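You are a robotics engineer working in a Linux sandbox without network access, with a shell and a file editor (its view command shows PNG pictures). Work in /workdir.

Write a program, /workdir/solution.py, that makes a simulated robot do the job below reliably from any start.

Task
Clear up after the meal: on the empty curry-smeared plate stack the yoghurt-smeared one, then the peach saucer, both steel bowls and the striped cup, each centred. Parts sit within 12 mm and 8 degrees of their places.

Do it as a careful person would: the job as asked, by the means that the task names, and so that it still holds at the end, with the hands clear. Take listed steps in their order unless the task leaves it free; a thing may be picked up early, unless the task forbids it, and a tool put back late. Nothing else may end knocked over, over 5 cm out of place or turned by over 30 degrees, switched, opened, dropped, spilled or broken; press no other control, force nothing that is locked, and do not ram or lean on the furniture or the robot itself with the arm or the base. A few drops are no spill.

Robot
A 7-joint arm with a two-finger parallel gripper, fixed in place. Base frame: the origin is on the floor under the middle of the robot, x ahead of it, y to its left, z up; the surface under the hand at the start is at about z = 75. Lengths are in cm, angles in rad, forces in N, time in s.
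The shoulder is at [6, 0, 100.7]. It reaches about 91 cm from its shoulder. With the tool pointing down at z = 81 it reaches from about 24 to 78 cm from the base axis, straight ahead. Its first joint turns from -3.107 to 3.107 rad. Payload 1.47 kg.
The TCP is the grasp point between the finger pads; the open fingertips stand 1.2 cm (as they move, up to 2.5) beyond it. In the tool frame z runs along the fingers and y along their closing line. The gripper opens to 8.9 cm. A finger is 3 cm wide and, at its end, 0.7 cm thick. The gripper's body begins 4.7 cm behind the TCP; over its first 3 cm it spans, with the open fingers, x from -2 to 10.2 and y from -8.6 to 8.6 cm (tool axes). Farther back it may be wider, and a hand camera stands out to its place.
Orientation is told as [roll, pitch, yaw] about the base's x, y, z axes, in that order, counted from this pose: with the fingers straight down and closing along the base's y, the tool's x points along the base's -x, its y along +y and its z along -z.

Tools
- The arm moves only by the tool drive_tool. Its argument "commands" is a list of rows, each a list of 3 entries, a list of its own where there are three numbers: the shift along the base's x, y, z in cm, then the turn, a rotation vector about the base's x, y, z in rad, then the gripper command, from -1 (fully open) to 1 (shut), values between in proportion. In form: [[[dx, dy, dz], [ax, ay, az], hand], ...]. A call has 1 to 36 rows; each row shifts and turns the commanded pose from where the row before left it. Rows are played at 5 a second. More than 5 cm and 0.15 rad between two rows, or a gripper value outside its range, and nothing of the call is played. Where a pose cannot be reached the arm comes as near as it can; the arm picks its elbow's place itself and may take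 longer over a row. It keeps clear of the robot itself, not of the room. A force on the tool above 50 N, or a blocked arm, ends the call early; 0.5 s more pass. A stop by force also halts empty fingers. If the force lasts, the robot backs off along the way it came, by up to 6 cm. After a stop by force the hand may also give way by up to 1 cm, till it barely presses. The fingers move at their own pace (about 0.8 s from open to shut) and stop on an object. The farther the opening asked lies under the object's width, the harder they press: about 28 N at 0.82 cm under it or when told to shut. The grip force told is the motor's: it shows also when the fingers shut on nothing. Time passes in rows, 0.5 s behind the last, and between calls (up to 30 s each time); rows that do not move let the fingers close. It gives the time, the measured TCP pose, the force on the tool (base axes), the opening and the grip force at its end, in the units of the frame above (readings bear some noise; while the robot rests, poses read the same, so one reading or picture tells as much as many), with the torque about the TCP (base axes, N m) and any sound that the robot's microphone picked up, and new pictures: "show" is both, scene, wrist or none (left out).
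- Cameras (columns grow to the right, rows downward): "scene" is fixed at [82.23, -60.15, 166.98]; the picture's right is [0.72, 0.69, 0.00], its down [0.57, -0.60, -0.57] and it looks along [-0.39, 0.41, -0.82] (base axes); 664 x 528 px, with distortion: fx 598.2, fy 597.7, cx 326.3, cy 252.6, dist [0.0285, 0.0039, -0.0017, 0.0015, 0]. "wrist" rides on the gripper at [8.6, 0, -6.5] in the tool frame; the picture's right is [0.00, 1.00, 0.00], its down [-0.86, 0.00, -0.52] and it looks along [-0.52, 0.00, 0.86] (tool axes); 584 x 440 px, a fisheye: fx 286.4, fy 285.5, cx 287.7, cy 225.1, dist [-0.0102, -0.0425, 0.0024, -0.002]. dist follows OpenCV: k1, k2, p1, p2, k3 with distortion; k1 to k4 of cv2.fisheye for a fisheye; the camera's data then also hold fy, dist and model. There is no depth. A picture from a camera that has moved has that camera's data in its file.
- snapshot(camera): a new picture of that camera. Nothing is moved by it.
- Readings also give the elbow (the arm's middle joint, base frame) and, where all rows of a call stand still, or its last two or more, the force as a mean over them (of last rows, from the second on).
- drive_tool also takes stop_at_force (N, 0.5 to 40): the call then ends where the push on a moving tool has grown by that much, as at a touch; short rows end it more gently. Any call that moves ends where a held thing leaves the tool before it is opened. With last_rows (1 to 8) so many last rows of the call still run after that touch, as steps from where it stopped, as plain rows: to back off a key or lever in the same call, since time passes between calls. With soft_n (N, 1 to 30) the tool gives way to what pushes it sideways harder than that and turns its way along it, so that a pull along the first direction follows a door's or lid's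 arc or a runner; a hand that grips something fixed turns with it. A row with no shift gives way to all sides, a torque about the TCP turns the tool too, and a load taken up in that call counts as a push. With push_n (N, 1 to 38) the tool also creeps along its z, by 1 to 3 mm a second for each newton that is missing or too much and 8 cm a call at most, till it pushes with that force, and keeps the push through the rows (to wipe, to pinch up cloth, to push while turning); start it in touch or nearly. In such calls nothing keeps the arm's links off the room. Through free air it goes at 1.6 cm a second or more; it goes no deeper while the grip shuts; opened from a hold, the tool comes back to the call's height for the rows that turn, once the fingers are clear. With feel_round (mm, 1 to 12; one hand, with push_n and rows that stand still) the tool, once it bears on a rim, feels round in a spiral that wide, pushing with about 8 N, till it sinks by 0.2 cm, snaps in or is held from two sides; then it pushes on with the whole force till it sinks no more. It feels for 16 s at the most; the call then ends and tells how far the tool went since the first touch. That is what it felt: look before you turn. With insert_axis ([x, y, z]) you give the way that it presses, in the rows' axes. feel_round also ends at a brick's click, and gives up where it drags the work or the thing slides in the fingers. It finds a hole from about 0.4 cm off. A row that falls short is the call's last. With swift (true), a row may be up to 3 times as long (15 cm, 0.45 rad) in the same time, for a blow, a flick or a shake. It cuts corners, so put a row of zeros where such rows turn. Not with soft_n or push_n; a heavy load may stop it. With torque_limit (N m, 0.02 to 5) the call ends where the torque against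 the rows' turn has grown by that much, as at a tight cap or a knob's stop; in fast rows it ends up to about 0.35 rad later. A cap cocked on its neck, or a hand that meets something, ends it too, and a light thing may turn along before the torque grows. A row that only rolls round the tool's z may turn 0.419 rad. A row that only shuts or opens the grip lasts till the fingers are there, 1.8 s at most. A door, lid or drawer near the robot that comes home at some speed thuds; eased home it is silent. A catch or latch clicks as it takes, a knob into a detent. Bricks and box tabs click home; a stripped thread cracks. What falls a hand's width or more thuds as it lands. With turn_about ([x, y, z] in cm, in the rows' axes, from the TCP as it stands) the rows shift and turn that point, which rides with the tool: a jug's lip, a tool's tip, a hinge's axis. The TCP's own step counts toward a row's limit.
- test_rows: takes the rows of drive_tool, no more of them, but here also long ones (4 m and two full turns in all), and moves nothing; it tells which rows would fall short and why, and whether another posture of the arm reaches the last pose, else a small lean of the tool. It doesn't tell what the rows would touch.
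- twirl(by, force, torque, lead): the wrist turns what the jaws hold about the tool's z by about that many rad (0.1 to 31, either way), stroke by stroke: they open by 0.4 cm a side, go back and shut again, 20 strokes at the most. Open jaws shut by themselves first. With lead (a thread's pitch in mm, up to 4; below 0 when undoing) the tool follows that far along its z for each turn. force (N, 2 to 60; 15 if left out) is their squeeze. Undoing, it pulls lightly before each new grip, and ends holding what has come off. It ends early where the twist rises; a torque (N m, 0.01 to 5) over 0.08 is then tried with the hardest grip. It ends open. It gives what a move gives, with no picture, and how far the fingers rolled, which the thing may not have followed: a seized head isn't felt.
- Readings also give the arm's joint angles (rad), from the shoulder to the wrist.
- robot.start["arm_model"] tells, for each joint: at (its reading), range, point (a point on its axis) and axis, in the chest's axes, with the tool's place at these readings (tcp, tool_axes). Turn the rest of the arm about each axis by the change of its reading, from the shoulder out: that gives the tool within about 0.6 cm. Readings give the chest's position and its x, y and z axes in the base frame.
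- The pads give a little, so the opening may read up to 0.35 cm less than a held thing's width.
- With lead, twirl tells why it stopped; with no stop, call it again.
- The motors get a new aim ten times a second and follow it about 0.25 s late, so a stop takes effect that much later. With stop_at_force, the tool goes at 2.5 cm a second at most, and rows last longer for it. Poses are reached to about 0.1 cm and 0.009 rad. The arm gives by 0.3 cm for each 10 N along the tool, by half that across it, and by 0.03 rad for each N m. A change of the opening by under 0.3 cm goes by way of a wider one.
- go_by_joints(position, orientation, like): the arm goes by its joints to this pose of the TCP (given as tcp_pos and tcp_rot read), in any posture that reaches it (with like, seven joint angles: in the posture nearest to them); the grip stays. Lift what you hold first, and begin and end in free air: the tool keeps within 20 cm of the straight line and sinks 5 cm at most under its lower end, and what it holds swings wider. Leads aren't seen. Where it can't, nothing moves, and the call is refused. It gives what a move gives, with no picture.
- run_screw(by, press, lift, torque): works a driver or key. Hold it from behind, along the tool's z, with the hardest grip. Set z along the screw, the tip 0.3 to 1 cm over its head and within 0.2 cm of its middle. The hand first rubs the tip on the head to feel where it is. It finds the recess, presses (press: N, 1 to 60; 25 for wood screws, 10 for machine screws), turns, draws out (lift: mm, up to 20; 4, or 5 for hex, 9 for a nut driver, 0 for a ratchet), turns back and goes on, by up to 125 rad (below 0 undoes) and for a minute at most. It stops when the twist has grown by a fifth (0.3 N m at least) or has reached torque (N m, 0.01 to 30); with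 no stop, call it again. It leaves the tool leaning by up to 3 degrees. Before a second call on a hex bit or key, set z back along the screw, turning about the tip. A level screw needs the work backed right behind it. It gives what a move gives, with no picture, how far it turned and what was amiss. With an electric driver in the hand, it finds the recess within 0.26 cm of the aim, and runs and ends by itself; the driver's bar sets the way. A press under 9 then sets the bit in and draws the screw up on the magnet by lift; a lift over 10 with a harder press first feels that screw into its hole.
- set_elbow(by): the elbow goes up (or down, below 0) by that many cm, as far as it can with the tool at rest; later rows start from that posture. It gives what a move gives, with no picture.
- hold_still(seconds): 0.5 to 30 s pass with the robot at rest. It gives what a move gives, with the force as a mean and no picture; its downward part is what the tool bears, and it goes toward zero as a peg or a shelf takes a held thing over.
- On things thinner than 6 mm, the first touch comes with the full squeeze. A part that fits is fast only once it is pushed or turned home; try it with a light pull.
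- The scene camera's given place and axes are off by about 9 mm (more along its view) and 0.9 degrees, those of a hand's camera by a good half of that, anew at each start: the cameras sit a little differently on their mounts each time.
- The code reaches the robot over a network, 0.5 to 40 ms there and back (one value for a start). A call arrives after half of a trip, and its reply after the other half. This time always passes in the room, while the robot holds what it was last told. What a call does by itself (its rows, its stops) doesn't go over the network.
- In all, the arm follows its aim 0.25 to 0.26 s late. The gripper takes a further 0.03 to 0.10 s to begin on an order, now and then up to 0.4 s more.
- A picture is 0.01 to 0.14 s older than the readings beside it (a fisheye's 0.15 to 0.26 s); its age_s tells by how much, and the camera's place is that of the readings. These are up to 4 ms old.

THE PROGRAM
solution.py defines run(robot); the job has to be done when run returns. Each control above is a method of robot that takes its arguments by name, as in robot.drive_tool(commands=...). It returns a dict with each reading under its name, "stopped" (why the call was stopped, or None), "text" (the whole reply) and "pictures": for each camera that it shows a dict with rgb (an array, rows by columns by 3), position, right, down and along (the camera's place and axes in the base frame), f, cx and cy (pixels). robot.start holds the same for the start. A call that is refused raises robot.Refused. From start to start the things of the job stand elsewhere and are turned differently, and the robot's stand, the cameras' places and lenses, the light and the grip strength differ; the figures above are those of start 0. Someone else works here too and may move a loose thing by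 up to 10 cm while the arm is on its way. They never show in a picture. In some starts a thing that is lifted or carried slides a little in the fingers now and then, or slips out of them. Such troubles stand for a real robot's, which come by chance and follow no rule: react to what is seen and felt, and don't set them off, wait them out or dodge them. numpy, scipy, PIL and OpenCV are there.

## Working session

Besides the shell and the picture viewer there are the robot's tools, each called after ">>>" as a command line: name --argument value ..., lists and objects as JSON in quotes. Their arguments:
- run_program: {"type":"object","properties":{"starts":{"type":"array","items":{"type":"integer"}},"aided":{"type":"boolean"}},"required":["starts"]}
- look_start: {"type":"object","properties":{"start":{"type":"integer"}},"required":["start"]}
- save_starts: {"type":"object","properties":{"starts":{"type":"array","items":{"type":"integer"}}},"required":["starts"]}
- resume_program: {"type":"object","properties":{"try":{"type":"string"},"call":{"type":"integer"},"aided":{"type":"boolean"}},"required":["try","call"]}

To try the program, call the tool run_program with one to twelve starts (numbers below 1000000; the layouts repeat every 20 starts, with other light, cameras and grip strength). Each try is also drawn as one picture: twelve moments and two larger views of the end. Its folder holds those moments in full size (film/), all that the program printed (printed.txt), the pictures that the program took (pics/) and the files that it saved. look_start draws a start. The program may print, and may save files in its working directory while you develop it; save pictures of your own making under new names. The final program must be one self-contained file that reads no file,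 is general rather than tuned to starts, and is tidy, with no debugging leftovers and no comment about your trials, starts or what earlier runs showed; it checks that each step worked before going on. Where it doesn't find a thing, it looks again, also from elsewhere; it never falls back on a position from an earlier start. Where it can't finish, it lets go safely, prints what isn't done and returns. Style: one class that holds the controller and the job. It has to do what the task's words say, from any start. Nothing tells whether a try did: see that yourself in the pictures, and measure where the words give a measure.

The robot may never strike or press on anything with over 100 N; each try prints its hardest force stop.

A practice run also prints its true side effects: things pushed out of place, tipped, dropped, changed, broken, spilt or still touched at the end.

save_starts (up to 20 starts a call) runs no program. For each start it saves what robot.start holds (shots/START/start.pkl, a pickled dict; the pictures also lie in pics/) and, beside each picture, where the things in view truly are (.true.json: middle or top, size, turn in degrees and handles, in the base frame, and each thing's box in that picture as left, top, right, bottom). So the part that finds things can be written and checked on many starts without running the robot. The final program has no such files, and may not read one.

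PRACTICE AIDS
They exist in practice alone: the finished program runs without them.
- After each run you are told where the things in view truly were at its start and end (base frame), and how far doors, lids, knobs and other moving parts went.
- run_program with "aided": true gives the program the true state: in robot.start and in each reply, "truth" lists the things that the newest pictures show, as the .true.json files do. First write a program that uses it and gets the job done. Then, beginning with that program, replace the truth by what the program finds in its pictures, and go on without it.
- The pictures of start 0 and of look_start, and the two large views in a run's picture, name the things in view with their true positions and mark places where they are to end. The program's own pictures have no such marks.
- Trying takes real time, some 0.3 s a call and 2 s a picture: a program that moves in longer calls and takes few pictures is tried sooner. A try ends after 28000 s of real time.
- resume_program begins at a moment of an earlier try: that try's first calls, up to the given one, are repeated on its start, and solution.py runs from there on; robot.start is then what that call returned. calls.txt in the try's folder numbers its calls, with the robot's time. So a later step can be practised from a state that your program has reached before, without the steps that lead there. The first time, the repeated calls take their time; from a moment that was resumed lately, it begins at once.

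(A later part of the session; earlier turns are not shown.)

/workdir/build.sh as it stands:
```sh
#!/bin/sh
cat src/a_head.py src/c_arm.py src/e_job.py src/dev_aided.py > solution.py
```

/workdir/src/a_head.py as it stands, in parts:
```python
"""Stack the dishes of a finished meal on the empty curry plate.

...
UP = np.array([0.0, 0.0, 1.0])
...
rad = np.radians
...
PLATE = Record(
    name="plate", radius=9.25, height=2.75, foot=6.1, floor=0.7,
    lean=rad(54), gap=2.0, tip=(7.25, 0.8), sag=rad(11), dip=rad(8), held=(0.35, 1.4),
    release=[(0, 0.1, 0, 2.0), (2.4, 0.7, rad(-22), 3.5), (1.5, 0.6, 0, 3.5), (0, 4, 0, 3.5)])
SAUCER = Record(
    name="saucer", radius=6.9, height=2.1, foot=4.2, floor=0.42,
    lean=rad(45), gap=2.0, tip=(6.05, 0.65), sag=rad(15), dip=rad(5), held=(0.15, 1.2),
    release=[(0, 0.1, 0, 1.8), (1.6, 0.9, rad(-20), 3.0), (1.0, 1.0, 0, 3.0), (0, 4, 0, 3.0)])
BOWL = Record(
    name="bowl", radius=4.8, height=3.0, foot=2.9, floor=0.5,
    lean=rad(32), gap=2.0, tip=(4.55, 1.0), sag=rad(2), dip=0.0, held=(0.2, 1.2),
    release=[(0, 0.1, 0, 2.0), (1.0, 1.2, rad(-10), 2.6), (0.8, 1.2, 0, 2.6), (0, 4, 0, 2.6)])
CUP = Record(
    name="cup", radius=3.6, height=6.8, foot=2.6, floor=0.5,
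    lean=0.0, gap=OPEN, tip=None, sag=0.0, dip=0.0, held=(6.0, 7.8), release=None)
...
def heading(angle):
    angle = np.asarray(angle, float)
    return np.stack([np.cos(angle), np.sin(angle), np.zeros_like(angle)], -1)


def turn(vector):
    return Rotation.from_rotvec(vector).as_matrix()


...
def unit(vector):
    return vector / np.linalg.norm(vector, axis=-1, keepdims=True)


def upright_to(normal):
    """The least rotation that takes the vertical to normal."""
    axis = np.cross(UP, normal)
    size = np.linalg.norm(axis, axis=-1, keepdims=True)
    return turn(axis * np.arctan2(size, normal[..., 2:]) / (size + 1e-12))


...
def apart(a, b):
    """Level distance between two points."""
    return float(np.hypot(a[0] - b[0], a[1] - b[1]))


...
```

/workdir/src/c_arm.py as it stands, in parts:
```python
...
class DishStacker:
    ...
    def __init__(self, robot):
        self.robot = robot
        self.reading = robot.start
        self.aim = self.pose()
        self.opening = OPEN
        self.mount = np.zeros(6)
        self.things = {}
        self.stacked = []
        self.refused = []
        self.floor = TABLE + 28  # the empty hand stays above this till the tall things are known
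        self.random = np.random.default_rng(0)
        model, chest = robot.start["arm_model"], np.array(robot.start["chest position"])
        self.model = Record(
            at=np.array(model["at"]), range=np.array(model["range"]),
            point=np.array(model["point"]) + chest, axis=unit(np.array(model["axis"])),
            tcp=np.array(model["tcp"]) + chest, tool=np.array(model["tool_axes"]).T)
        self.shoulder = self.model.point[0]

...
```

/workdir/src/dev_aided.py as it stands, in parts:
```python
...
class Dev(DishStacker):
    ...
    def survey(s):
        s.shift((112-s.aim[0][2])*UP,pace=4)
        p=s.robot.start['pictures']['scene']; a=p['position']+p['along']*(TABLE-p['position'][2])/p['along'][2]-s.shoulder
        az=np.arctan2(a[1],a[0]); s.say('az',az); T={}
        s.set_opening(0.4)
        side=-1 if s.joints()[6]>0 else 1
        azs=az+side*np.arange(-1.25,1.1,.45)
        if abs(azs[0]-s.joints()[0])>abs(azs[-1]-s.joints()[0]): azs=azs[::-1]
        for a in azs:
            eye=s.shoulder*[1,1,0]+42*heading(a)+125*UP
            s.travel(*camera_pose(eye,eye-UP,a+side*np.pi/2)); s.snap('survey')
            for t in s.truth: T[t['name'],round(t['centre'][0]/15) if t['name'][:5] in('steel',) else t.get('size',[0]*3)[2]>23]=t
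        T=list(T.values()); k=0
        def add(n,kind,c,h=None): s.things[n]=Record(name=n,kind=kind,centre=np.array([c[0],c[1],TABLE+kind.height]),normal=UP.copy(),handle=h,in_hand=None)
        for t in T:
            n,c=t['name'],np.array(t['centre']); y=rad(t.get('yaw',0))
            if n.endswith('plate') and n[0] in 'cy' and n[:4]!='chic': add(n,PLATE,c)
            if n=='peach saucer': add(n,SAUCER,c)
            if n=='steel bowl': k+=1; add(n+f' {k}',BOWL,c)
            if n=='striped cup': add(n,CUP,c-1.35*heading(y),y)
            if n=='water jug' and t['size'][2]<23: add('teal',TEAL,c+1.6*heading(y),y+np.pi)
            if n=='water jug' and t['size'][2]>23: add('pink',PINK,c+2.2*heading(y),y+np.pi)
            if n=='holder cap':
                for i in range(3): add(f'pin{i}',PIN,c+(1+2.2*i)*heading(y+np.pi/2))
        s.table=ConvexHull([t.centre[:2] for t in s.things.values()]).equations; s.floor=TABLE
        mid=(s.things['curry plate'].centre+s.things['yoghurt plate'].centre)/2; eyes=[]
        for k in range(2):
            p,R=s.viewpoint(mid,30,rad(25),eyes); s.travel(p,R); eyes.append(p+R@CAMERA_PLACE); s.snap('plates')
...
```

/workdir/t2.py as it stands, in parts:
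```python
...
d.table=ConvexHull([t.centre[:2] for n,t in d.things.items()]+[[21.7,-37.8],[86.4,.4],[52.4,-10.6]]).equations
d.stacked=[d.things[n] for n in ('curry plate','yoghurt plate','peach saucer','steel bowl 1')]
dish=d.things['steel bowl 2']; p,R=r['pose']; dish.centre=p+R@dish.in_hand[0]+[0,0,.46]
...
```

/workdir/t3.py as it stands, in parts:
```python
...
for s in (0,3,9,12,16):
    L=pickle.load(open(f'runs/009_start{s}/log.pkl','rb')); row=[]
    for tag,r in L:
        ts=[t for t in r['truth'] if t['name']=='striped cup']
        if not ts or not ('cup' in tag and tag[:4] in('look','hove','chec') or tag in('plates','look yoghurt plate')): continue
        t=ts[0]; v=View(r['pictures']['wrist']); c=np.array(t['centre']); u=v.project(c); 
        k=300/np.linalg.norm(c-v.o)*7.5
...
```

View /workdir/v/s.png

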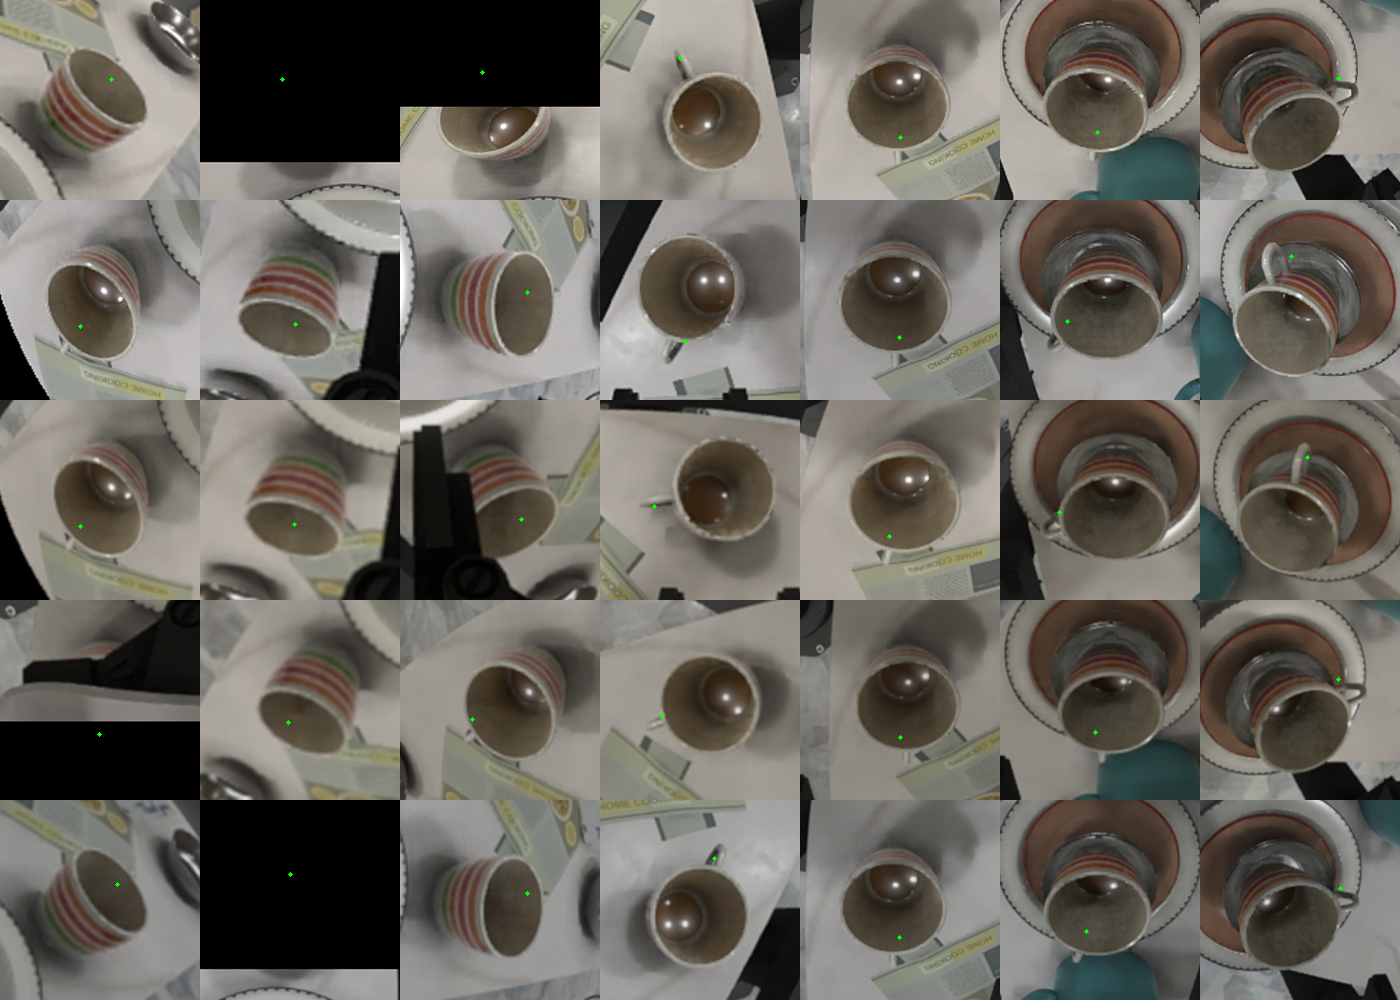

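```bash
cd /workdir && cat > src/b_see.py <<'E'


# ---------------------------------------------------------------- pictures

def make_view(picture):
    """A hand-camera picture as logarithmic colours, with NaN where it shows the hand or nothing."""
    rgb = cv2.GaussianBlur(picture["rgb"].astype(np.float32), (0, 0), 0.7)
    height, width = rgb.shape[:2]
    row, column = np.mgrid[:height, :width]
    value = rgb.max(2)
    hand = ((value < 0.27 * np.percentile(value, 85)) & (row > 0.55 * height)).astype(np.uint8)
    hand = cv2.dilate(cv2.morphologyEx(hand, cv2.MORPH_OPEN, np.ones((7, 7))), np.ones((9, 9)))
    rim = np.hypot(column - picture["cx"], row - picture["cy"]) > 0.48 * width
    colour = np.log(rgb + 12)
    colour[(hand > 0) | rim | (row > 0.91 * height)] = np.nan
    given = np.array(picture["position"]), np.array([picture[k] for k in ("right", "down", "along")])
    return Record(colour=colour, given=given, eye=given[0], axes=given[1], dist=picture["dist"],
                  focal=np.array([picture["f"], picture["fy"]]),
                  middle=np.array([picture["cx"], picture["cy"]]))


def mounted(given, mount):
    """Place and axes of a camera that sits off its given pose by mount (shift, turn)."""
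    return given[0] + mount[:3] @ given[1], turn(mount[3:]).T @ given[1]


def project(view, points):
    """Pixels of points in the fisheye picture."""
    local = (points - view.eye) @ view.axes.T
    side = np.hypot(local[..., 0], local[..., 1]) + 1e-9
    angle = np.arctan2(side, local[..., 2])
    bent = angle * np.polyval([*view.dist[::-1], 1], np.minimum(angle, 1.25) ** 2)
    return local[..., :2] * (bent / side)[..., None] * view.focal + view.middle


def colours_at(view, pixels):
    where = pixels.reshape(-1, pixels.shape[-2], 2).astype(np.float32)
    found = cv2.remap(view.colour, where, None, cv2.INTER_LINEAR, borderValue=(np.nan,) * 3)
    return found.reshape(*pixels.shape[:-1], 3)


def level_grid(centre, reach, pitch):
    steps = np.arange(-reach, reach, pitch)
    x, y = np.meshgrid(steps, steps)
    return centre + np.stack([x, y, 0 * x], -1)


def circle(centre, normal, radius, count=120):
    return centre + radius * heading(np.arange(count) * 2 * np.pi / count) @ upright_to(normal).T


def hidden(eye, points, things):
    """Which points lie behind one of the things."""
    rays, result = points - eye, np.zeros(points.shape[:-1], bool)
    for thing in things:
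        kind = thing.kind
        for share in np.linspace(0, 1, 2 + int(kind.height / 3)):
            middle = thing.centre - share * kind.height * thing.normal - eye
            far = (middle @ thing.normal) / (rays @ thing.normal + 1e-9)
            off = np.linalg.norm(far[..., None] * rays - middle, axis=-1)
            result |= (far > 0) & (far < 0.99) & (off < kind.radius + share * (kind.foot - kind.radius) + 0.2)
    return result


def edge_strength(kind, step):
    """How much a change of colour from inside to outside looks like the rim of this kind, 0 to 1."""
    size = step @ kind.edge if kind.edge is not None else np.linalg.norm(step @ ANY_EDGE, axis=-1)
    return np.tanh(np.maximum(size, 0) ** 1.5)


def rim_candidates(view, kind, around, reach, count=4):
    """Middles of the best level circles of this kind's size, at the height of around."""
    pitch = 0.3
    grid = level_grid(around, reach + kind.radius, pitch)
    plan = colours_at(view, project(view, grid))
    slope_x, slope_y = (cv2.Sobel(plan, cv2.CV_32F, *order, scale=0.25) for order in ((1, 0), (0, 1)))
    margin = int(kind.line / pitch) + 1
    size = len(grid) - 2 * margin
    votes = np.zeros((size, size), np.float32)
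    for x, y, _ in heading(np.arange(40) * 2 * np.pi / 40).tolist():
        left, top = (margin + round(kind.line * part / pitch) for part in (x, y))
        part = np.s_[top:top + size, left:left + size]
        across = edge_strength(kind, x * slope_x[part] + y * slope_y[part])
        along = edge_strength(Record(edge=None), y * slope_x[part] - x * slope_y[part])
        votes += np.nan_to_num(across - 0.5 * along) / 40
    peaks = np.argwhere((votes == cv2.dilate(votes, np.ones((9, 9)))) & (votes > 0.1))
    peaks = peaks[np.argsort(-votes[tuple(peaks.T)])[:count]]
    return grid[tuple(peaks.T + margin)]


def rim_table(view, kind, centre, normal, freedom, others, width=40):
    """Edge strengths on lines across the rim's picture, and how each freedom moves the rim on them."""
    points = circle(centre, normal, kind.line)
    pixels = project(view, points)
    tangent = unit(np.roll(pixels, -1, 0) - np.roll(pixels, 1, 0))
    outward = tangent[:, ::-1] * [1, -1]
    outward *= np.sign(((pixels - pixels.mean(0)) * outward).sum())
    lines = pixels[:, None] + np.arange(-width - 2, width + 3)[:, None] * outward[:, None]
    profile = colours_at(view, lines)
    step = (profile[:, 3:-1] + profile[:, 4:] - profile[:, 1:-3] - profile[:, :-4]) / 2
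    strength = edge_strength(kind, step)
    seen = np.isfinite(strength[:, width]) & ~hidden(view.eye, points, others)
    moves = freedom[:, None, :3] + np.cross(freedom[:, None, 3:], points - centre)
    rates = ((project(view, points + 0.01 * moves) - pixels) * outward).sum(-1) / 0.01
    return np.nan_to_num(strength[seen]), rates[:, seen]


def fit_rim(views, kind, centre, normal, freedom, others=()):
    """Fit a rim to its edge in the views.

    freedom has one row (shift, turn) for each way in which the rim may lie off the guess, sized
    as far as is likely. Gives the rim with its score (0 to 1) and the share of it that was seen.
    """
    random = np.random.default_rng(0)
    total = np.zeros(len(freedom))
    for spread in (1.0, 0.3, 0.1):
        tables = [rim_table(view, kind, centre, normal, freedom, others) for view in views]
        strength, rates = np.vstack([t[0] for t in tables]), np.hstack([t[1] for t in tables])
        if len(strength) < 15:
            return Record(centre=centre, normal=normal, score=0.0, seen=0.0)
        count, width = strength.shape
        mean, cover = np.zeros(len(freedom)), np.eye(len(freedom)) * spread ** 2
        for _ in range(6):
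            tries = random.multivariate_normal(mean, cover, 1500)
            blur = np.clip(0.2 * np.sqrt((rates * (cover @ rates)).sum(0).mean()), 0.6, 3.0)
            table = gaussian_filter1d(strength, blur, axis=1, mode="constant") * np.hypot(1, blur / 1.5)
            at = np.clip(np.rint(tries @ rates).astype(int) + width // 2, 0, width - 1)
            gain = table[np.arange(count), at].sum(1) - 1.0 * ((tries + total) ** 2).sum(1)
            best = tries[np.argsort(-gain)[:40]]
            mean, cover = best[:15].mean(0), 1.5 * np.cov(best.T) + 1e-6 * np.eye(len(freedom))
        total += mean
        move = mean @ freedom
        centre, normal = centre + move[:3], turn(move[3:]) @ normal
    strength = np.vstack([rim_table(view, kind, centre, normal, freedom, others, 1)[0] for view in views])
    return Record(centre=centre, normal=normal, score=strength.max(1).sum() / max(len(strength), 15),
                  seen=len(strength) / 120 / len(views))
E
cat > dv.py <<'E'
import pickle,glob,time,json,sys
from scipy.ndimage import gaussian_filter1d
exec(open('src/a_head.py').read()+open('src/b_see.py').read())
np.set_printoptions(precision=2,suppress=True,linewidth=200)
ANY_EDGE=np.array([[1,1,1],[2,-2,0],[0,2,-2]]).T*np.array([1.8,4,4.])
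ANY_EDGE=ANY_EDGE.astype(np.float32)
PLATE.edge=np.array([-1,-1,-1.],np.float32)*1.2; PLATE.line=9.05
SAUCER.edge=np.array([-4,4,0.],np.float32); SAUCER.line=6.9
BOWL.edge=None; BOWL.line=4.8
CUP.edge=np.array([0,0,5.],np.float32); CUP.line=3.35
TEAL=Record(name='teal',radius=7.4,line=7.4,height=21.8,foot=6.5,edge=None)
PINK=Record(name='pink',radius=8.1,line=8.1,height=24.3,foot=7.5,edge=np.array([-4,4,0.],np.float32))
BREAD=Record(name='bread',radius=10,line=10,height=4.6,foot=6,edge=None)
KIND={'curry plate':PLATE,'yoghurt plate':PLATE,'peach saucer':SAUCER,'steel bowl':BOWL,'striped cup':CUP}
def truths(r):
    out=[]
    for t in r['truth']:
        k=KIND.get(t['name']); c=np.array(t.get('centre',[0,0,0]),float); h=None
        if t['name']=='water jug':
            k=TEAL if t['size'][2]<23 else PINK; y=rad(t['yaw']); c=c+(1.6 if k is TEAL else 2.2)*heading(y); c[2]=75+k.height/2; h=y+np.pi
        if k is None: continue
        c[2]+=k.height/2
        if k is CUP: h=rad(t['yaw']); c-=1.35*heading(h)
        out.append(Record(name=t['name'],kind=k,centre=c,normal=UP.copy(),tilt=t['tilt'],handle=h))
    return out
def load(run):
    L=pickle.load(open(run+'/log.pkl','rb')); V=[]
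    for tag,r in L:
        v=make_view(r['pictures']['wrist']); v.tag=tag; v.truth=truths(r); v.rgb=r['pictures']['wrist']['rgb']; v.r=r; V.append(v)
    return V
RUNS=sorted(glob.glob('runs/009_*'))
def free(xy,z=0.,tilt=0.): 
    F=np.diag([xy,xy,z,tilt,tilt,0.]); return F[F.any(1)]
def draw(v,fits,col=(0,255,0)):
    if not hasattr(v,'im'):
        v.im=v.rgb[:,:,::-1].copy(); v.im[np.isnan(v.colour[...,0])]//=2; v.im[np.isnan(v.colour[...,0]),0]+=50
        cv2.putText(v.im,v.tag,(3,14),0,.5,(0,255,255),1)
    for k,f in fits:
        for p in project(v,circle(f.centre,f.normal,k.line,48)): cv2.circle(v.im,tuple(int(x*16) for x in p),12,col,-1,shift=4)
        if hasattr(f,'score'): cv2.putText(v.im,f'{k.name[:2]}{f.score:.2f}',tuple(int(x) for x in project(v,f.centre)-[22,0]),0,.42,col,1)
    return v.im
def mont(ims,cols):
    ims=list(ims)
    while len(ims)%cols: ims.append(0*ims[0])
    cv2.imwrite('v/s.png',np.vstack([np.hstack(ims[i:i+cols]) for i in range(0,len(ims),cols)]))
E
cat > t4.py <<'E'
from dv import *
V=load('runs/009_start9')[:6]
t=time.time()
for v in V:
    for k in (PLATE,SAUCER,BOWL,CUP,TEAL,PINK,BREAD):
        a=v.eye.copy(); a[2]=75+k.height
        for c in rim_candidates(v,k,a,(v.eye[2]-a[2])*1.0):
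            f=fit_rim([v],k,c,UP,free(.4,.5))
            if f.score>.4 and f.seen>.45: draw(v,[(k,f)])
print(time.time()-t)
mont([draw(v,[]) for v in V],3)
E
python t4.py
```

```text
9.2841317653656
```

View /workdir/v/s.png

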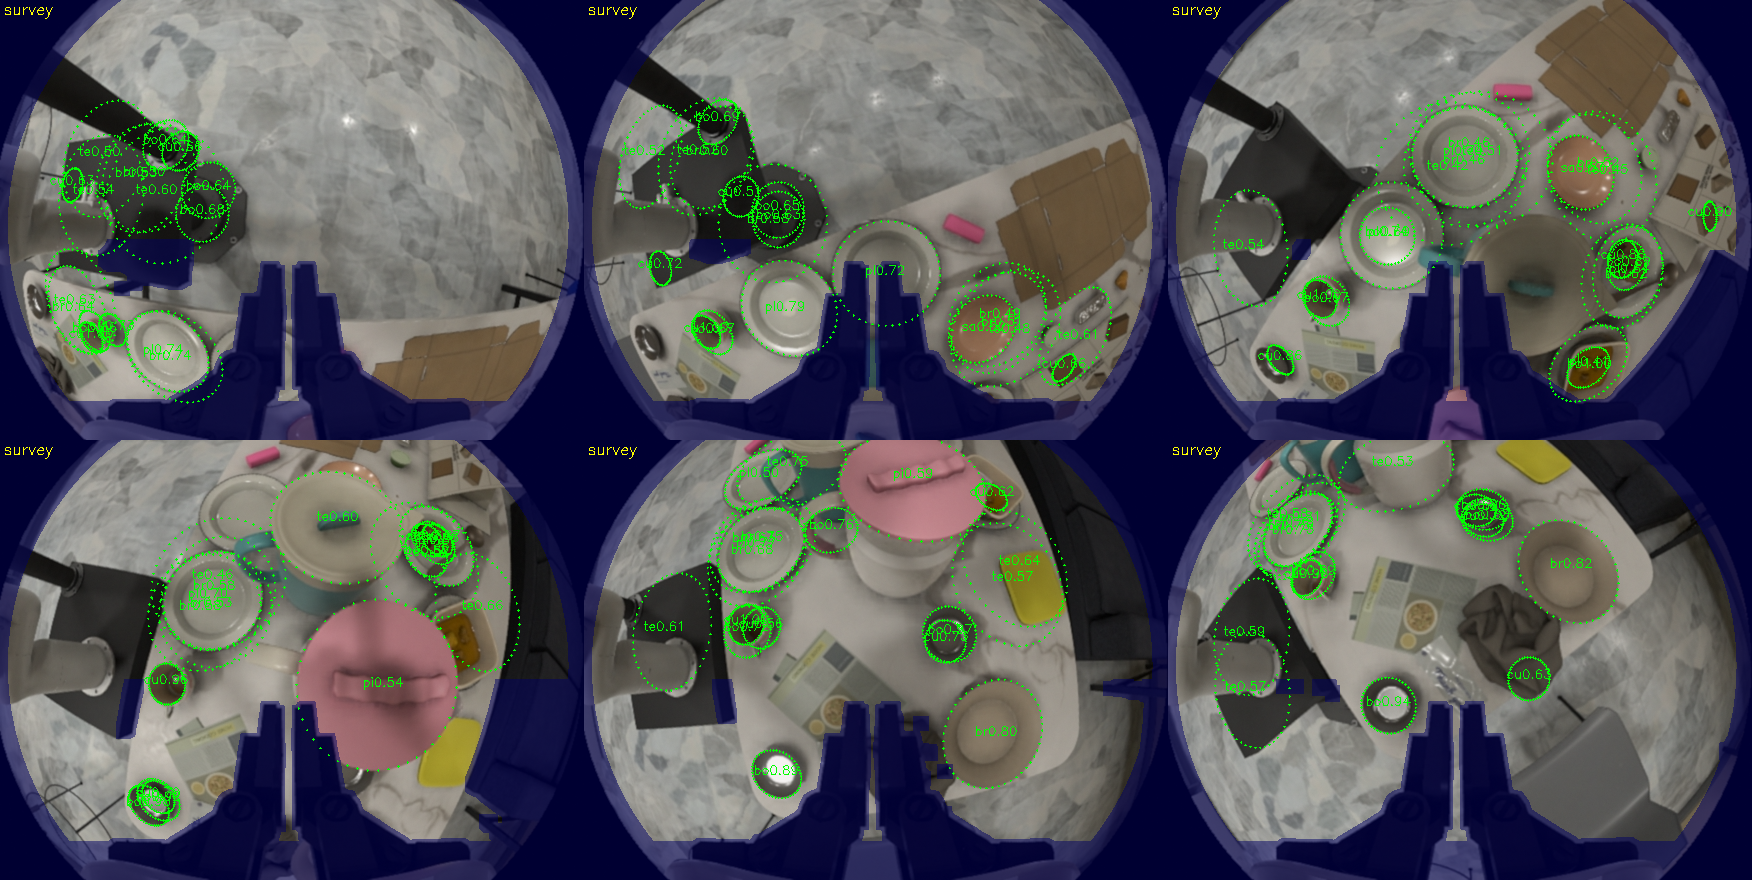

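```bash
cd /workdir && python - <<'E'
s=open('src/b_see.py').read()
a=s.index('def edge_strength'); 
s=s[:a]+'''def edge_strength(kind, across, along):
    """How much a change of colour, outward across a line and along it, looks like this kind's rim."""
    size, stray = (np.linalg.norm(step @ ANY_EDGE, axis=-1) for step in (across, along))
    straight = size ** 2 / (size ** 2 + 3 * stray ** 2 + 1e-9)
    if kind.edge is not None:
        size = np.maximum(across @ np.float32(kind.edge), 0)
    return size, np.tanh(size ** 1.5) * straight


def rim_candidates(view, kind, around, reach, count=4):
    """Middles of the best level circles of this kind's size, at the height of around."""
    pitch = 0.3
    grid = level_grid(around, reach + kind.radius, pitch)
    plan = colours_at(view, project(view, grid))
    slope_x, slope_y = (cv2.Sobel(plan, cv2.CV_32F, *order, scale=0.25) for order in ((1, 0), (0, 1)))
    margin = int(kind.line / pitch) + 1
    size = len(grid) - 2 * margin
    votes = np.zeros((size, size), np.float32)
    for x, y, _ in heading(np.arange(40) * 2 * np.pi / 40).tolist():
        left, top = (margin + round(kind.line * part / pitch) for part in (x, y))
        dx, dy = (slope[top:top + size, left:left + size] for slope in (slope_x, slope_y))
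        votes += np.nan_to_num(edge_strength(kind, x * dx + y * dy, y * dx - x * dy)[1]) / 40
    votes -= cv2.blur(votes, (9, 9))
    peaks = np.argwhere((votes == cv2.dilate(votes, np.ones((9, 9)))) & (votes > 0.05))
    peaks = peaks[np.argsort(-votes[tuple(peaks.T)])[:count]]
    return grid[tuple(peaks.T + margin)]


def rim_table(view, kind, centre, normal, freedom, others, width):
    """Edges on lines across the rim's picture, and how fast each freedom moves the rim along them."""
    points = circle(centre, normal, kind.line)
    pixels = project(view, points)
    pitch = np.clip(22 / np.linalg.norm(points - view.eye, axis=1, keepdims=True), 1, 2.2)
    tangent = pitch * unit(np.roll(pixels, -1, 0) - np.roll(pixels, 1, 0))
    outward = tangent[:, ::-1] * [1, -1]
    outward *= np.sign(((pixels - pixels.mean(0)) * outward).sum())
    lines = pixels[:, None] + np.arange(-width - 2, width + 3)[:, None] * outward[:, None]
    behind, profile, ahead = (colours_at(view, lines + k * tangent[:, None]) for k in (-2, 0, 2))
    profile = (behind + profile + ahead) / 3
    size, strength = edge_strength(kind, 1.5 * (profile[:, 2:] - profile[:, :-2]),
                                   0.75 * (ahead - behind)[:, 1:-1])
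    crest = (size[:, 1:-1] >= size[:, 2:]) & (size[:, 1:-1] > size[:, :-2])
    seen = np.isfinite(size[:, width + 1]) & ~hidden(view.eye, points, others)
    moves = freedom[:, None, :3] + np.cross(freedom[:, None, 3:], points - centre)
    rates = ((project(view, points + 0.01 * moves) - pixels) * outward / pitch ** 2).sum(-1) / 0.01
    return np.where(crest, np.nan_to_num(strength[:, 1:-1]), 0)[seen], rates[:, seen]


def fit_rim(views, kind, centre, normal, freedom, others=()):
    """Fit a rim to its edge in the views, by a random search that narrows down.

    freedom has one row (shift, turn) for each way in which the rim may lie off the guess, sized
    as far as is likely. Gives the rim with its score (0 to 1) and the share of it that was seen.
    """
    def tables(width):
        parts = [rim_table(view, kind, centre, normal, freedom, others, width) for view in views]
        return np.vstack([part[0] for part in parts]), np.hstack([part[1] for part in parts])

    random, total = np.random.default_rng(0), np.zeros(len(freedom))
    for spread in (1.0, 0.2):
        strength, rates = tables(40)
        if len(strength) < 15:
            break
        mean, cover = 0 * total, np.eye(len(total)) * spread ** 2
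        for _ in range(7):
            tries = random.multivariate_normal(mean, cover, 40 * len(total) ** 2)
            blur = np.clip(0.25 * np.sqrt((rates * (cover @ rates)).sum(0).mean()), 0.9, 3.0)
            table = gaussian_filter1d(strength, blur, axis=1, mode="constant") * 2.5 * blur
            at = np.clip(np.rint(tries @ rates).astype(int) + 40, 0, 80)
            gain = table[np.arange(len(table)), at].sum(1) - ((tries + total) ** 2).sum(1)
            best = tries[np.argsort(-gain)[:6 * len(total)]]
            mean, cover = best[:2 * len(total)].mean(0), 2 * np.cov(best.T) + 1e-6 * np.eye(len(total))
        total += mean
        move = mean @ freedom
        centre, normal = centre + move[:3], turn(move[3:]) @ normal
    strength = tables(1)[0]
    return Record(centre=centre, normal=normal, score=strength.max(1).sum() / max(len(strength), 15),
                  seen=len(strength) / 120 / len(views))
'''
open('src/b_see.py','w').write(s)
E
cat >> dv.py <<'E'
def setmount(V,m):
    for v in V: v.eye,v.axes=mounted(v.given,m)
def truemount(V,verbose=False,kinds=(PLATE,SAUCER,BOWL,CUP)):
    m=np.zeros(6)
    for it in range(2):
        setmount(V,m); S=[]
        for v in V:
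            if v.tag.split()[0] not in('survey','plates','look','hover'): continue
            for t in v.truth:
                if not any(t.kind is k for k in kinds) or t.tilt>1 or abs(t.centre[2]-75-t.kind.height)>.15: continue
                if t.kind is PLATE and not('yog' in v.tag or v.tag in('survey','plates')): continue
                f=fit_rim([v],t.kind,t.centre,UP,free(.6,.4),[o for o in v.truth if o is not t and o.kind.height>6])
                if f.score>.45 and f.seen>.7: S.append((v,t,v.axes@(f.centre-v.eye),f))
        def res(m):
            out=[]
            for v,t,l,f in S:
                e,A=mounted(v.given,m); ray=unit(l@A); d=e+l@A-t.centre
                out.append((d-.8*(d@ray)*ray)/(.05+.003*np.linalg.norm(l)))
            return np.concatenate(out)
        m=least_squares(res,m,loss='cauchy').x
    setmount(V,m)
    if verbose:
        for k in kinds:
            E=[]
            for v,t,l,f in S:
                if t.kind is k:
                    d=v.eye+l@v.axes-t.centre; ray=unit(l@v.axes); E.append([np.linalg.norm(d-(d@ray)*ray),100*(d@ray)/np.linalg.norm(l),f.score])
            print('   ',k.name,len(E),'lateral, range%, score: med',np.median(E,0),'max',np.max(E,0),'min',np.min(E,0))
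    return m
E
cat > t5.py <<'E'
from dv import *
M={}
for run in RUNS:
    V=load(run); t=time.time(); M[run]=m=truemount(V,True); print(run,m[:3],np.degrees(m[3:]),time.time()-t)
pickle.dump(M,open('mounts.pkl','wb'))
E
python t5.py
```

```text
    plate 12 lateral, range%, score: med [0.14 0.18 0.93] max [0.27 0.45 0.96] min [ 0.03 -0.29  0.72]
    saucer 7 lateral, range%, score: med [ 0.15 -0.58  0.8 ] max [ 0.32 -0.13  0.84] min [ 0.07 -1.28  0.65]
    bowl 13 lateral, range%, score: med [0.12 0.63 0.9 ] max [0.37 1.61 0.99] min [ 0.03 -0.29  0.65]
    cup 11 lateral, range%, score: med [ 0.08 -0.08  0.98] max [0.23 0.57 0.99] min [ 0.02 -0.55  0.59]
runs/009_start0 [ 0.08 -0.1  -0.84] [0.04 0.32 0.59] 1.3463265895843506
    plate 16 lateral, range%, score: med [0.08 0.16 0.81] max [0.47 0.61 0.93] min [ 0.   -0.86  0.66]
    saucer 7 lateral, range%, score: med [ 0.16 -0.82  0.63] max [ 0.27 -0.2   0.76] min [ 0.05 -1.22  0.55]
    bowl 10 lateral, range%, score: med [0.12 0.41 0.85] max [0.74 2.07 0.99] min [ 0.04 -0.16  0.5 ]
    cup 10 lateral, range%, score: med [0.18 0.76 0.97] max [0.37 1.79 0.99] min [ 0.08 -0.42  0.92]
runs/009_start12 [-0.63 -0.02 -0.94] [0.12 0.31 0.05] 1.211820363998413
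    plate 12 lateral, range%, score: med [ 0.12 -0.04  0.89] max [0.34 0.32 0.95] min [ 0.03 -0.31  0.78]
    saucer 7 lateral, range%, score: med [ 0.09 -0.5   0.64] max [ 0.19 -0.21  0.8 ] min [ 0.03 -1.27  0.56]
    bowl 16 lateral, range%, score: med [0.16 0.7  0.81] max [0.38 2.19 0.99] min [ 0.02 -0.18  0.48]
    cup 11 lateral, range%, score: med [0.2  0.8  0.98] max [0.36 2.25 0.99] min [ 0.11 -0.19  0.72]
runs/009_start16 [ 0.38  0.23 -0.54] [ 0.72  0.25 -0.04] 1.2922155857086182
    plate 17 lateral, range%, score: med [0.15 0.18 0.85] max [0.39 0.82 0.97] min [ 0.02 -0.54  0.62]
    saucer 6 lateral, range%, score: med [ 0.14 -1.02  0.74] max [0.21 0.05 0.82] min [ 0.03 -1.55  0.63]
    bowl 12 lateral, range%, score: med [0.15 0.55 0.82] max [0.67 1.68 0.98] min [ 0.02 -0.2   0.56]
    cup 12 lateral, range%, score: med [0.25 0.48 0.97] max [0.42 1.03 0.99] min [0.13 0.   0.85]
runs/009_start3 [0.33 0.17 0.47] [0.24 0.13 0.13] 1.3001563549041748
    plate 11 lateral, range%, score: med [ 0.11 -0.03  0.92] max [0.21 0.69 0.98] min [ 0.01 -0.86  0.8 ]
    saucer 6 lateral, range%, score: med [ 0.14 -0.88  0.66] max [ 0.23 -0.4   0.79] min [ 0.05 -1.12  0.54]
    bowl 8 lateral, range%, score: med [0.19 0.11 0.9 ] max [0.36 0.69 0.99] min [ 0.12 -0.64  0.68]
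    cup 3 lateral, range%, score: med [0.07 0.49 0.98] max [0.25 1.15 0.98] min [ 0.05 -0.39  0.85]
runs/009_start5 [-0.5   0.61 -1.4 ] [ 0.17 -0.03 -0.21] 1.1807584762573242
    plate 16 lateral, range%, score: med [0.11 0.07 0.81] max [0.38 1.22 0.94] min [ 0.01 -1.03  0.54]
    saucer 6 lateral, range%, score: med [ 0.14 -0.55  0.64] max [0.58 0.07 0.77] min [ 0.05 -1.39  0.6 ]
    bowl 21 lateral, range%, score: med [0.17 0.19 0.77] max [0.5  1.73 0.96] min [ 0.02 -0.65  0.55]
    cup 11 lateral, range%, score: med [0.25 1.04 0.96] max [0.49 2.06 0.98] min [ 0.12 -0.65  0.85]
runs/009_start9 [0.19 0.39 0.25] [ 0.56 -0.4   0.18] 1.6020662784576416
```

```bash
cd /workdir && sed -i 's/SAUCER.line=6.9/SAUCER.line=6.95/; s/BOWL.line=4.8/BOWL.line=4.78/; s/CUP.line=3.35/CUP.line=3.33/' dv.py && cat > t6.py <<'E'
from dv import *
M=pickle.load(open('mounts.pkl','rb'))
for run in RUNS[:4]:
    V=load(run); setmount(V,M[run]); S=[v for v in V if v.tag=='survey']
    T={t.kind.name:t for v in S for t in v.truth}
    cu=[t for v in S for t in v.truth if t.name=='curry plate'][0]; yo=[t for v in S for t in v.truth if t.name=='yoghurt plate'][0]
    ey=unit(cu.centre-yo.centre); ex=np.cross(ey,UP); o=yo.centre*[1,1,0]-29.6*ex-19.5*ey
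    T['bread']=Record(centre=o+66*ex-22*ey+79.6*UP)
    for k in (TEAL,PINK,BREAD):
        c=T[k.name].centre; best=[]
        if k is BREAD:
            cs=[(fit_rim([v],k,x,UP,free(.4,.5))) for v in S for x in rim_candidates(v,k,c,8,1)]; c=max(cs,key=lambda f:f.score*f.seen).centre
        vs=[v for v in S if np.isfinite(colours_at(v,project(v,circle(c,UP,k.line)))[:,0]).mean()>.4]
        l0=k.line
        for line in np.arange(l0-.8,l0+.85,.1):
            k.line=line; f=fit_rim(vs,k,c,UP,free(.7,.7)); d=f.centre-o; best.append((round(f.score,2),round(line,1),np.array([d@ex,d@ey,d[2]-75])))
        k.line=l0; best.sort(key=lambda b:-b[0]); print(run[-7:],k.name,len(vs),best[:3])
E
python t6.py | sed 's/np.float64//g; s/np.float32//g; s/array//g'
```

```text
_start0 teal 2 [((0.79), (7.5), ([46.77, 29.12, 22.08])), ((0.79), (7.6), ([46.94, 29.2 , 21.82])), ((0.66), (7.7), ([47.09, 29.24, 21.69]))]
_start0 pink 1 [((0.59), (8.7), ([56.19, 13.09, 22.97])), ((0.58), (7.7), ([53.87, 13.3 , 25.97])), ((0.58), (7.8), ([54.15, 13.27, 25.61]))]
_start0 bread 3 [((0.86), (9.7), ([ 66.98, -21.52,   4.25])), ((0.86), (9.8), ([ 67.04, -21.55,   4.07])), ((0.86), (9.9), ([ 67.32, -21.69,   3.81]))]
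start12 teal 2 [((0.7), (7.4), ([46.62, 28.68, 22.49])), ((0.67), (7.5), ([46.73, 28.73, 22.46])), ((0.64), (7.6), ([46.82, 28.86, 22.22]))]
start12 pink 2 [((0.62), (8.1), ([54.81, 12.92, 24.83])), ((0.56), (8.0), ([54.65, 12.91, 25.04])), ((0.55), (8.2), ([55.03, 13.02, 24.56]))]
start12 bread 3 [((0.81), (9.9), ([ 67.15, -21.54,   4.21])), ((0.8), (9.8), ([ 67.11, -21.54,   4.25])), ((0.79), (9.7), ([ 66.79, -21.44,   4.53]))]
start16 teal 2 [((0.81), (7.6), ([47.02, 29.  , 21.74])), ((0.8), (7.5), ([46.88, 28.98, 21.88])), ((0.8), (7.7), ([47.08, 28.98, 21.67]))]
start16 pink 2 [((0.52), (8.3), ([55.38, 12.93, 24.25])), ((0.48), (8.2), ([55.29, 12.91, 24.39])), ((0.48), (8.4), ([55.5 , 12.98, 24.05]))]
start16 bread 3 [((0.82), (9.8), ([ 67.03, -21.67,   4.22])), ((0.79), (9.9), ([ 67.24, -21.86,   4.14])), ((0.78), (9.7), ([ 66.77, -21.47,   4.66]))]
_start3 teal 2 [((0.65), (7.5), ([46.79, 28.92, 22.26])), ((0.63), (7.4), ([46.69, 28.84, 22.52])), ((0.52), (7.6), ([46.82, 29.  , 22.16]))]
_start3 pink 2 [((0.58), (8.3), ([55.2 , 12.98, 24.35])), ((0.56), (8.2), ([55.13, 12.95, 24.41])), ((0.49), (8.4), ([55.31, 13.09, 24.19]))]
_start3 bread 2 [((0.83), (9.6), ([ 66.65, -21.44,   5.09])), ((0.83), (9.7), ([ 67.01, -21.53,   4.58])), ((0.83), (9.8), ([ 67.16, -21.65,   4.27]))]
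```

```bash
cd /workdir && sed -i "s/radius=7.4,line=7.4,height=21.8/radius=7.5,line=7.5,height=22.1/; s/radius=8.1,line=8.1,height=24.3,foot=7.5,edge=np.array(\[-4,4,0.\]/radius=8.2,line=8.2,height=24.4,foot=7.5,edge=np.array([-7,7,0.]/; s/radius=10,line=10,height=4.6/radius=9.8,line=9.75,height=4.3/; s/SAUCER.edge=np.array(\[-4,4/SAUCER.edge=np.array([-5,5/; s/(1.6 if k is TEAL/(0.9 if k is TEAL/" dv.py && cat >> dv.py <<'E'
def frame(V):
    S=[v for v in V if v.tag=='survey']
    cu=[t for v in S for t in v.truth if t.name=='curry plate'][0]; yo=[t for v in S for t in v.truth if t.name=='yoghurt plate'][0]
    ey=unit(cu.centre-yo.centre); ex=np.cross(ey,UP); return yo.centre*[1,1,0]-29.6*ex-19.5*ey,ex,ey
def alltruth(V):
    T=[]
    for v in V:
        if v.tag in('survey','plates'):
            for t in v.truth:
                if all(apart(t.centre,u.centre)>3 for u in T): T.append(t)
    o,ex,ey=frame(V); T.append(Record(name='bread',kind=BREAD,centre=o+67*ex-21.5*ey+79.3*UP,normal=UP,tilt=0)); return T
E
cat > t7.py <<'E'
from dv import *
M=pickle.load(open('mounts.pkl','rb'))
TONES=np.array([[1/3,1/3,1/3],[1,-1,0],[0,1,-1]]).T
rows=[]
for run in RUNS:
    V=load(run); S=[v for v in V if v.tag=='survey']; T=alltruth(V); o,ex,ey=frame(V)
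    px=np.vstack([v.colour[::4,::4].reshape(-1,3) for v in S]); px=px[np.isfinite(px[:,0])]; l=px.mean(1); lo,hi=np.percentile(l,[70,95]); white=np.median(px[(l>lo)&(l<hi)],0)
    tb=[colours_at(v,project(v,(o+np.array([[40,3.],[36,-1],[45,0],[50,-3]])@[ex,ey]+75*UP)[None]))[0] for v in S]
    print(run,np.exp(white)-12,'table',(np.nanmedian(np.vstack(tb),0)-white)@TONES)
    for i,v in enumerate(S):
        for k in (PLATE,SAUCER,BOWL,CUP,TEAL,PINK,BREAD):
            a=v.eye.copy(); a[2]=75+k.height
            for c in rim_candidates(v,k,a,(v.eye[2]-a[2])*1.1,5):
                f=fit_rim([v],k,c,UP,free(.4,.6))
                if f.seen<.4: continue
                ring=np.array([circle(f.centre,UP,s*k.line,24) for s in (.15,.3,.45,.7,.8,.9)]); col=((colours_at(v,project(v,ring))-white)@TONES).reshape(2,-1,3)
                tr=any(t.kind is k and apart(t.centre,f.centre)<2.5 for t in T); d=f.centre-o
                rows.append((run,i,k.name,tr,f.score,f.seen,np.nanmedian(col,1).ravel(),np.array([d@ex,d@ey,d[2]-75-k.height])))
pickle.dump(rows,open('rows.pkl','wb'))
for n in ('plate','saucer','bowl','cup','teal','pink','bread'):
    A=np.array([[r[4],r[5],*r[6]] for r in rows if r[2]==n and r[3]]); print(n,len(A)); print('  min',np.nanmin(A,0),'\n  med',np.nanmedian(A,0),'\n  max',np.nanmax(A,0))
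    F=sorted([r for r in rows if r[2]==n and not r[3]],key=lambda r:-r[4])[:5]
    for r in F: print('     F',round(float(r[4]),2),round(r[5],2),r[6],r[7].round(0))
E
python t7.py 2>&1 | grep -v -i warn | grep -v "rows.append"
```

```text
runs/009_start0 [172.94 169.73 164.24] table [0.05 0.01 0.01]
runs/009_start12 [132.26 130.31 124.69] table [-0.03  0.02  0.02]
runs/009_start16 [139.95 141.01 140.7 ] table [0.04 0.01 0.01]
runs/009_start3 [162.09 162.28 162.61] table [0.06 0.01 0.01]
runs/009_start5 [157.39 157.74 157.89] table [0.02 0.02 0.01]
runs/009_start9 [151.25 148.7  142.3 ] table [0.04 0.02 0.01]
plate 57
  min [ 0.45  0.41 -0.31 -0.    0.02 -0.32 -0.    0.03] 
  med [ 0.87  1.    0.03  0.    0.03 -0.06  0.    0.04] 
  max [0.97 1.   0.2  0.02 0.06 0.12 0.02 0.05]
     F 0.89 0.58 [-0.82  0.17  0.28 -0.35  0.02  0.05] [67. 45. -0.]
     F 0.81 1.0 [-0.97  0.21  0.36 -0.4   0.02  0.05] [67. 44. -0.]
     F 0.8 1.0 [-0.82  0.17  0.3  -0.24  0.01  0.04] [67. 45. -1.]
     F 0.77 0.69 [-0.86  0.19  0.3  -0.29  0.02  0.05] [67. 44. -0.]
     F 0.75 1.0 [-0.87  0.22  0.37 -0.22  0.02  0.05] [67. 45.  0.]
saucer 16
  min [ 0.26  0.61 -0.36  0.03  0.08 -0.4   0.03  0.08] 
  med [ 0.74  1.   -0.22  0.23  0.19 -0.3   0.24  0.19] 
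  max [ 0.82  1.    0.02  0.25  0.2  -0.05  0.25  0.2 ]
     F 0.54 0.47 [-0.18  0.05  0.08 -0.24  0.04  0.08] [54. 43.  0.]
     F 0.32 0.62 [-0.14  0.04  0.1  -0.41  0.04  0.09] [45. 43.  0.]
     F 0.28 1.0 [-0.92  0.3   0.89 -0.51  0.11  0.16] [80. 26.  0.]
     F 0.28 0.75 [-0.04  0.04  0.1  -0.27  0.04  0.1 ] [56. 33. -0.]
     F 0.27 0.48 [-0.13  0.02  0.09 -0.15  0.03  0.08] [51. 34. -0.]
bowl 35
  min [ 0.38  0.47 -0.95 -0.02 -0.04 -0.97 -0.   -0.  ] 
  med [ 0.83  1.   -0.39  0.01  0.01 -0.83  0.03  0.04] 
  max [ 0.99  1.    0.46  0.06  0.1  -0.4   0.05  0.08]
     F 0.77 1.0 [0.19 0.01 0.04 0.12 0.01 0.03] [30. 15.  1.]
     F 0.76 1.0 [ 0.25 -0.    0.02  0.11 -0.    0.02] [30. 21.  1.]
     F 0.63 1.0 [-1.1   0.23  0.38 -0.88  0.2   0.32] [64. 46.  0.]
     F 0.63 0.56 [0.22 0.   0.03 0.12 0.   0.02] [29. 20.  0.]
     F 0.61 1.0 [-1.08  0.24  0.38 -0.87  0.2   0.33] [64. 45.  0.]
cup 32
  min [ 0.75  0.4  -1.15  0.08  0.14 -0.85  0.07  0.14] 
  med [ 0.97  1.   -0.8   0.11  0.18 -0.66  0.1   0.17] 
  max [ 0.98  1.   -0.49  0.16  0.22 -0.42  0.14  0.21]
     F 0.71 1.0 [-0.81  0.04  0.05 -0.83  0.03  0.03] [ 28. -14.   0.]
     F 0.69 1.0 [-0.43  0.02  0.02 -0.77  0.02  0.03] [ 29. -17.  -0.]
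     F 0.67 1.0 [-0.75  0.02  0.04 -0.79  0.02  0.04] [ 30. -16.   0.]
     F 0.66 1.0 [-0.69  0.04  0.06 -0.7   0.03  0.04] [ 23. -12.  -0.]
     F 0.66 1.0 [-0.71  0.02  0.04 -0.86  0.02  0.04] [ 29. -14.   0.]
teal 12
  min [ 0.56  0.53 -0.79 -0.03  0.07 -0.56  0.03  0.08] 
  med [ 0.69  1.   -0.23  0.02  0.08 -0.05  0.04  0.09] 
  max [ 0.92  1.   -0.14  0.03  0.11  0.02  0.05  0.12]
     F 0.78 0.53 [-0.1  -0.05 -0.04 -0.13 -0.03 -0.02] [ 14. -47.   0.]
     F 0.71 0.53 [-0.08 -0.05 -0.03 -0.1  -0.03 -0.03] [ 10. -44.  -0.]
     F 0.68 0.57 [-0.16 -0.04 -0.03 -0.08 -0.03 -0.02] [ 19. -35.   0.]
     F 0.63 0.44 [-0.03  0.34 -0.09 -0.07  0.35 -0.09] [56. 14.  1.]
     F 0.55 0.53 [-0.1  -0.05 -0.04 -0.13 -0.03 -0.03] [ 14. -48.  -1.]
pink 10
  min [ 0.16  0.67 -0.5   0.33 -0.1  -0.18  0.32 -0.09] 
  med [ 0.8   0.88 -0.11  0.34 -0.09 -0.09  0.33 -0.09] 
  max [ 0.9   1.   -0.03  0.37 -0.07 -0.02  0.35 -0.08]
     F 0.37 0.58 [-0.12  0.02  0.02 -0.17  0.02  0.02] [48.  5.  0.]
     F 0.32 0.53 [-0.1   0.02  0.03 -0.25  0.02  0.02] [49.  4.  0.]
     F 0.3 0.56 [-0.09  0.02  0.03 -0.44  0.03  0.03] [49.  2.  0.]
     F 0.28 0.42 [-0.83  0.04  0.07 -0.61  0.05  0.11] [54. 25. -0.]
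     F 0.26 0.44 [-0.78  0.04  0.08 -0.6   0.05  0.12] [54. 24.  0.]
bread 15
  min [ 0.74  0.64 -0.35  0.07  0.1  -0.44  0.07  0.11] 
  med [ 0.84  1.   -0.25  0.08  0.11 -0.29  0.08  0.12] 
  max [ 0.89  1.   -0.17  0.08  0.12 -0.23  0.08  0.12]
     F 0.85 0.43 [ 0.03  0.    0.03 -0.08  0.    0.03] [29. 22.  0.]
     F 0.84 0.53 [-0.1  -0.    0.04 -0.14 -0.    0.04] [31. 20. -1.]
     F 0.76 1.0 [-0.32  0.01  0.05 -0.31  0.01  0.05] [29. 38. -3.]
     F 0.74 0.46 [0.19 0.   0.03 0.04 0.   0.03] [31. 21. -0.]
     F 0.71 0.7 [0.13 0.   0.03 0.03 0.01 0.03] [29. 21. -0.]
```

```bash
cd /workdir && cat > t8.py <<'E'
from dv import *
M=pickle.load(open('mounts.pkl','rb')); ims=[]
for k,sc in ((TEAL,1),(PINK,1),(CUP,.4)):
  C=[]
  for run in RUNS[:4]:
    V=load(run); setmount(V,M[run]); t=[t for t in alltruth(V) if t.kind is k][0]; u=heading(t.handle)
    for v in V:
        if 'cup' in v.tag and k is CUP and v.tag[:4] not in('look','hove'): continue
        p=t.centre+sc*(10*u-10*UP); d=p-v.eye; q=abs(unit(d)@np.cross(u,UP))
        if np.isfinite(colours_at(v,project(v,np.array([[p,p+8*sc*UP]])))).all() and not hidden(v.eye,p[None],[o for o in v.truth if o.kind.height>10 and o.kind is not k])[0]:
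            R,Z=np.meshgrid(np.arange(-11,16,.1)*sc,np.arange(4,-26,-.1)*sc); uv=project(v,t.centre+R[...,None]*u+Z[...,None]*UP).astype(np.float32)
            C.append((q-.008*np.linalg.norm(d),v.tag,cv2.remap(v.rgb[:,:,::-1],uv,None,cv2.INTER_LINEAR)))
  C.sort(key=lambda c:-c[0])
  for q,tag,im in C[:18:3]:
    im=im.copy()
    for x in range(10,270,50): im[::4,x]=(0,255,0)
    for y in range(40,300,50): im[y,::4]=(0,255,0)
    ims.append(im)
mont(ims,6)
E
python t8.py
```

```text
(no output)
```

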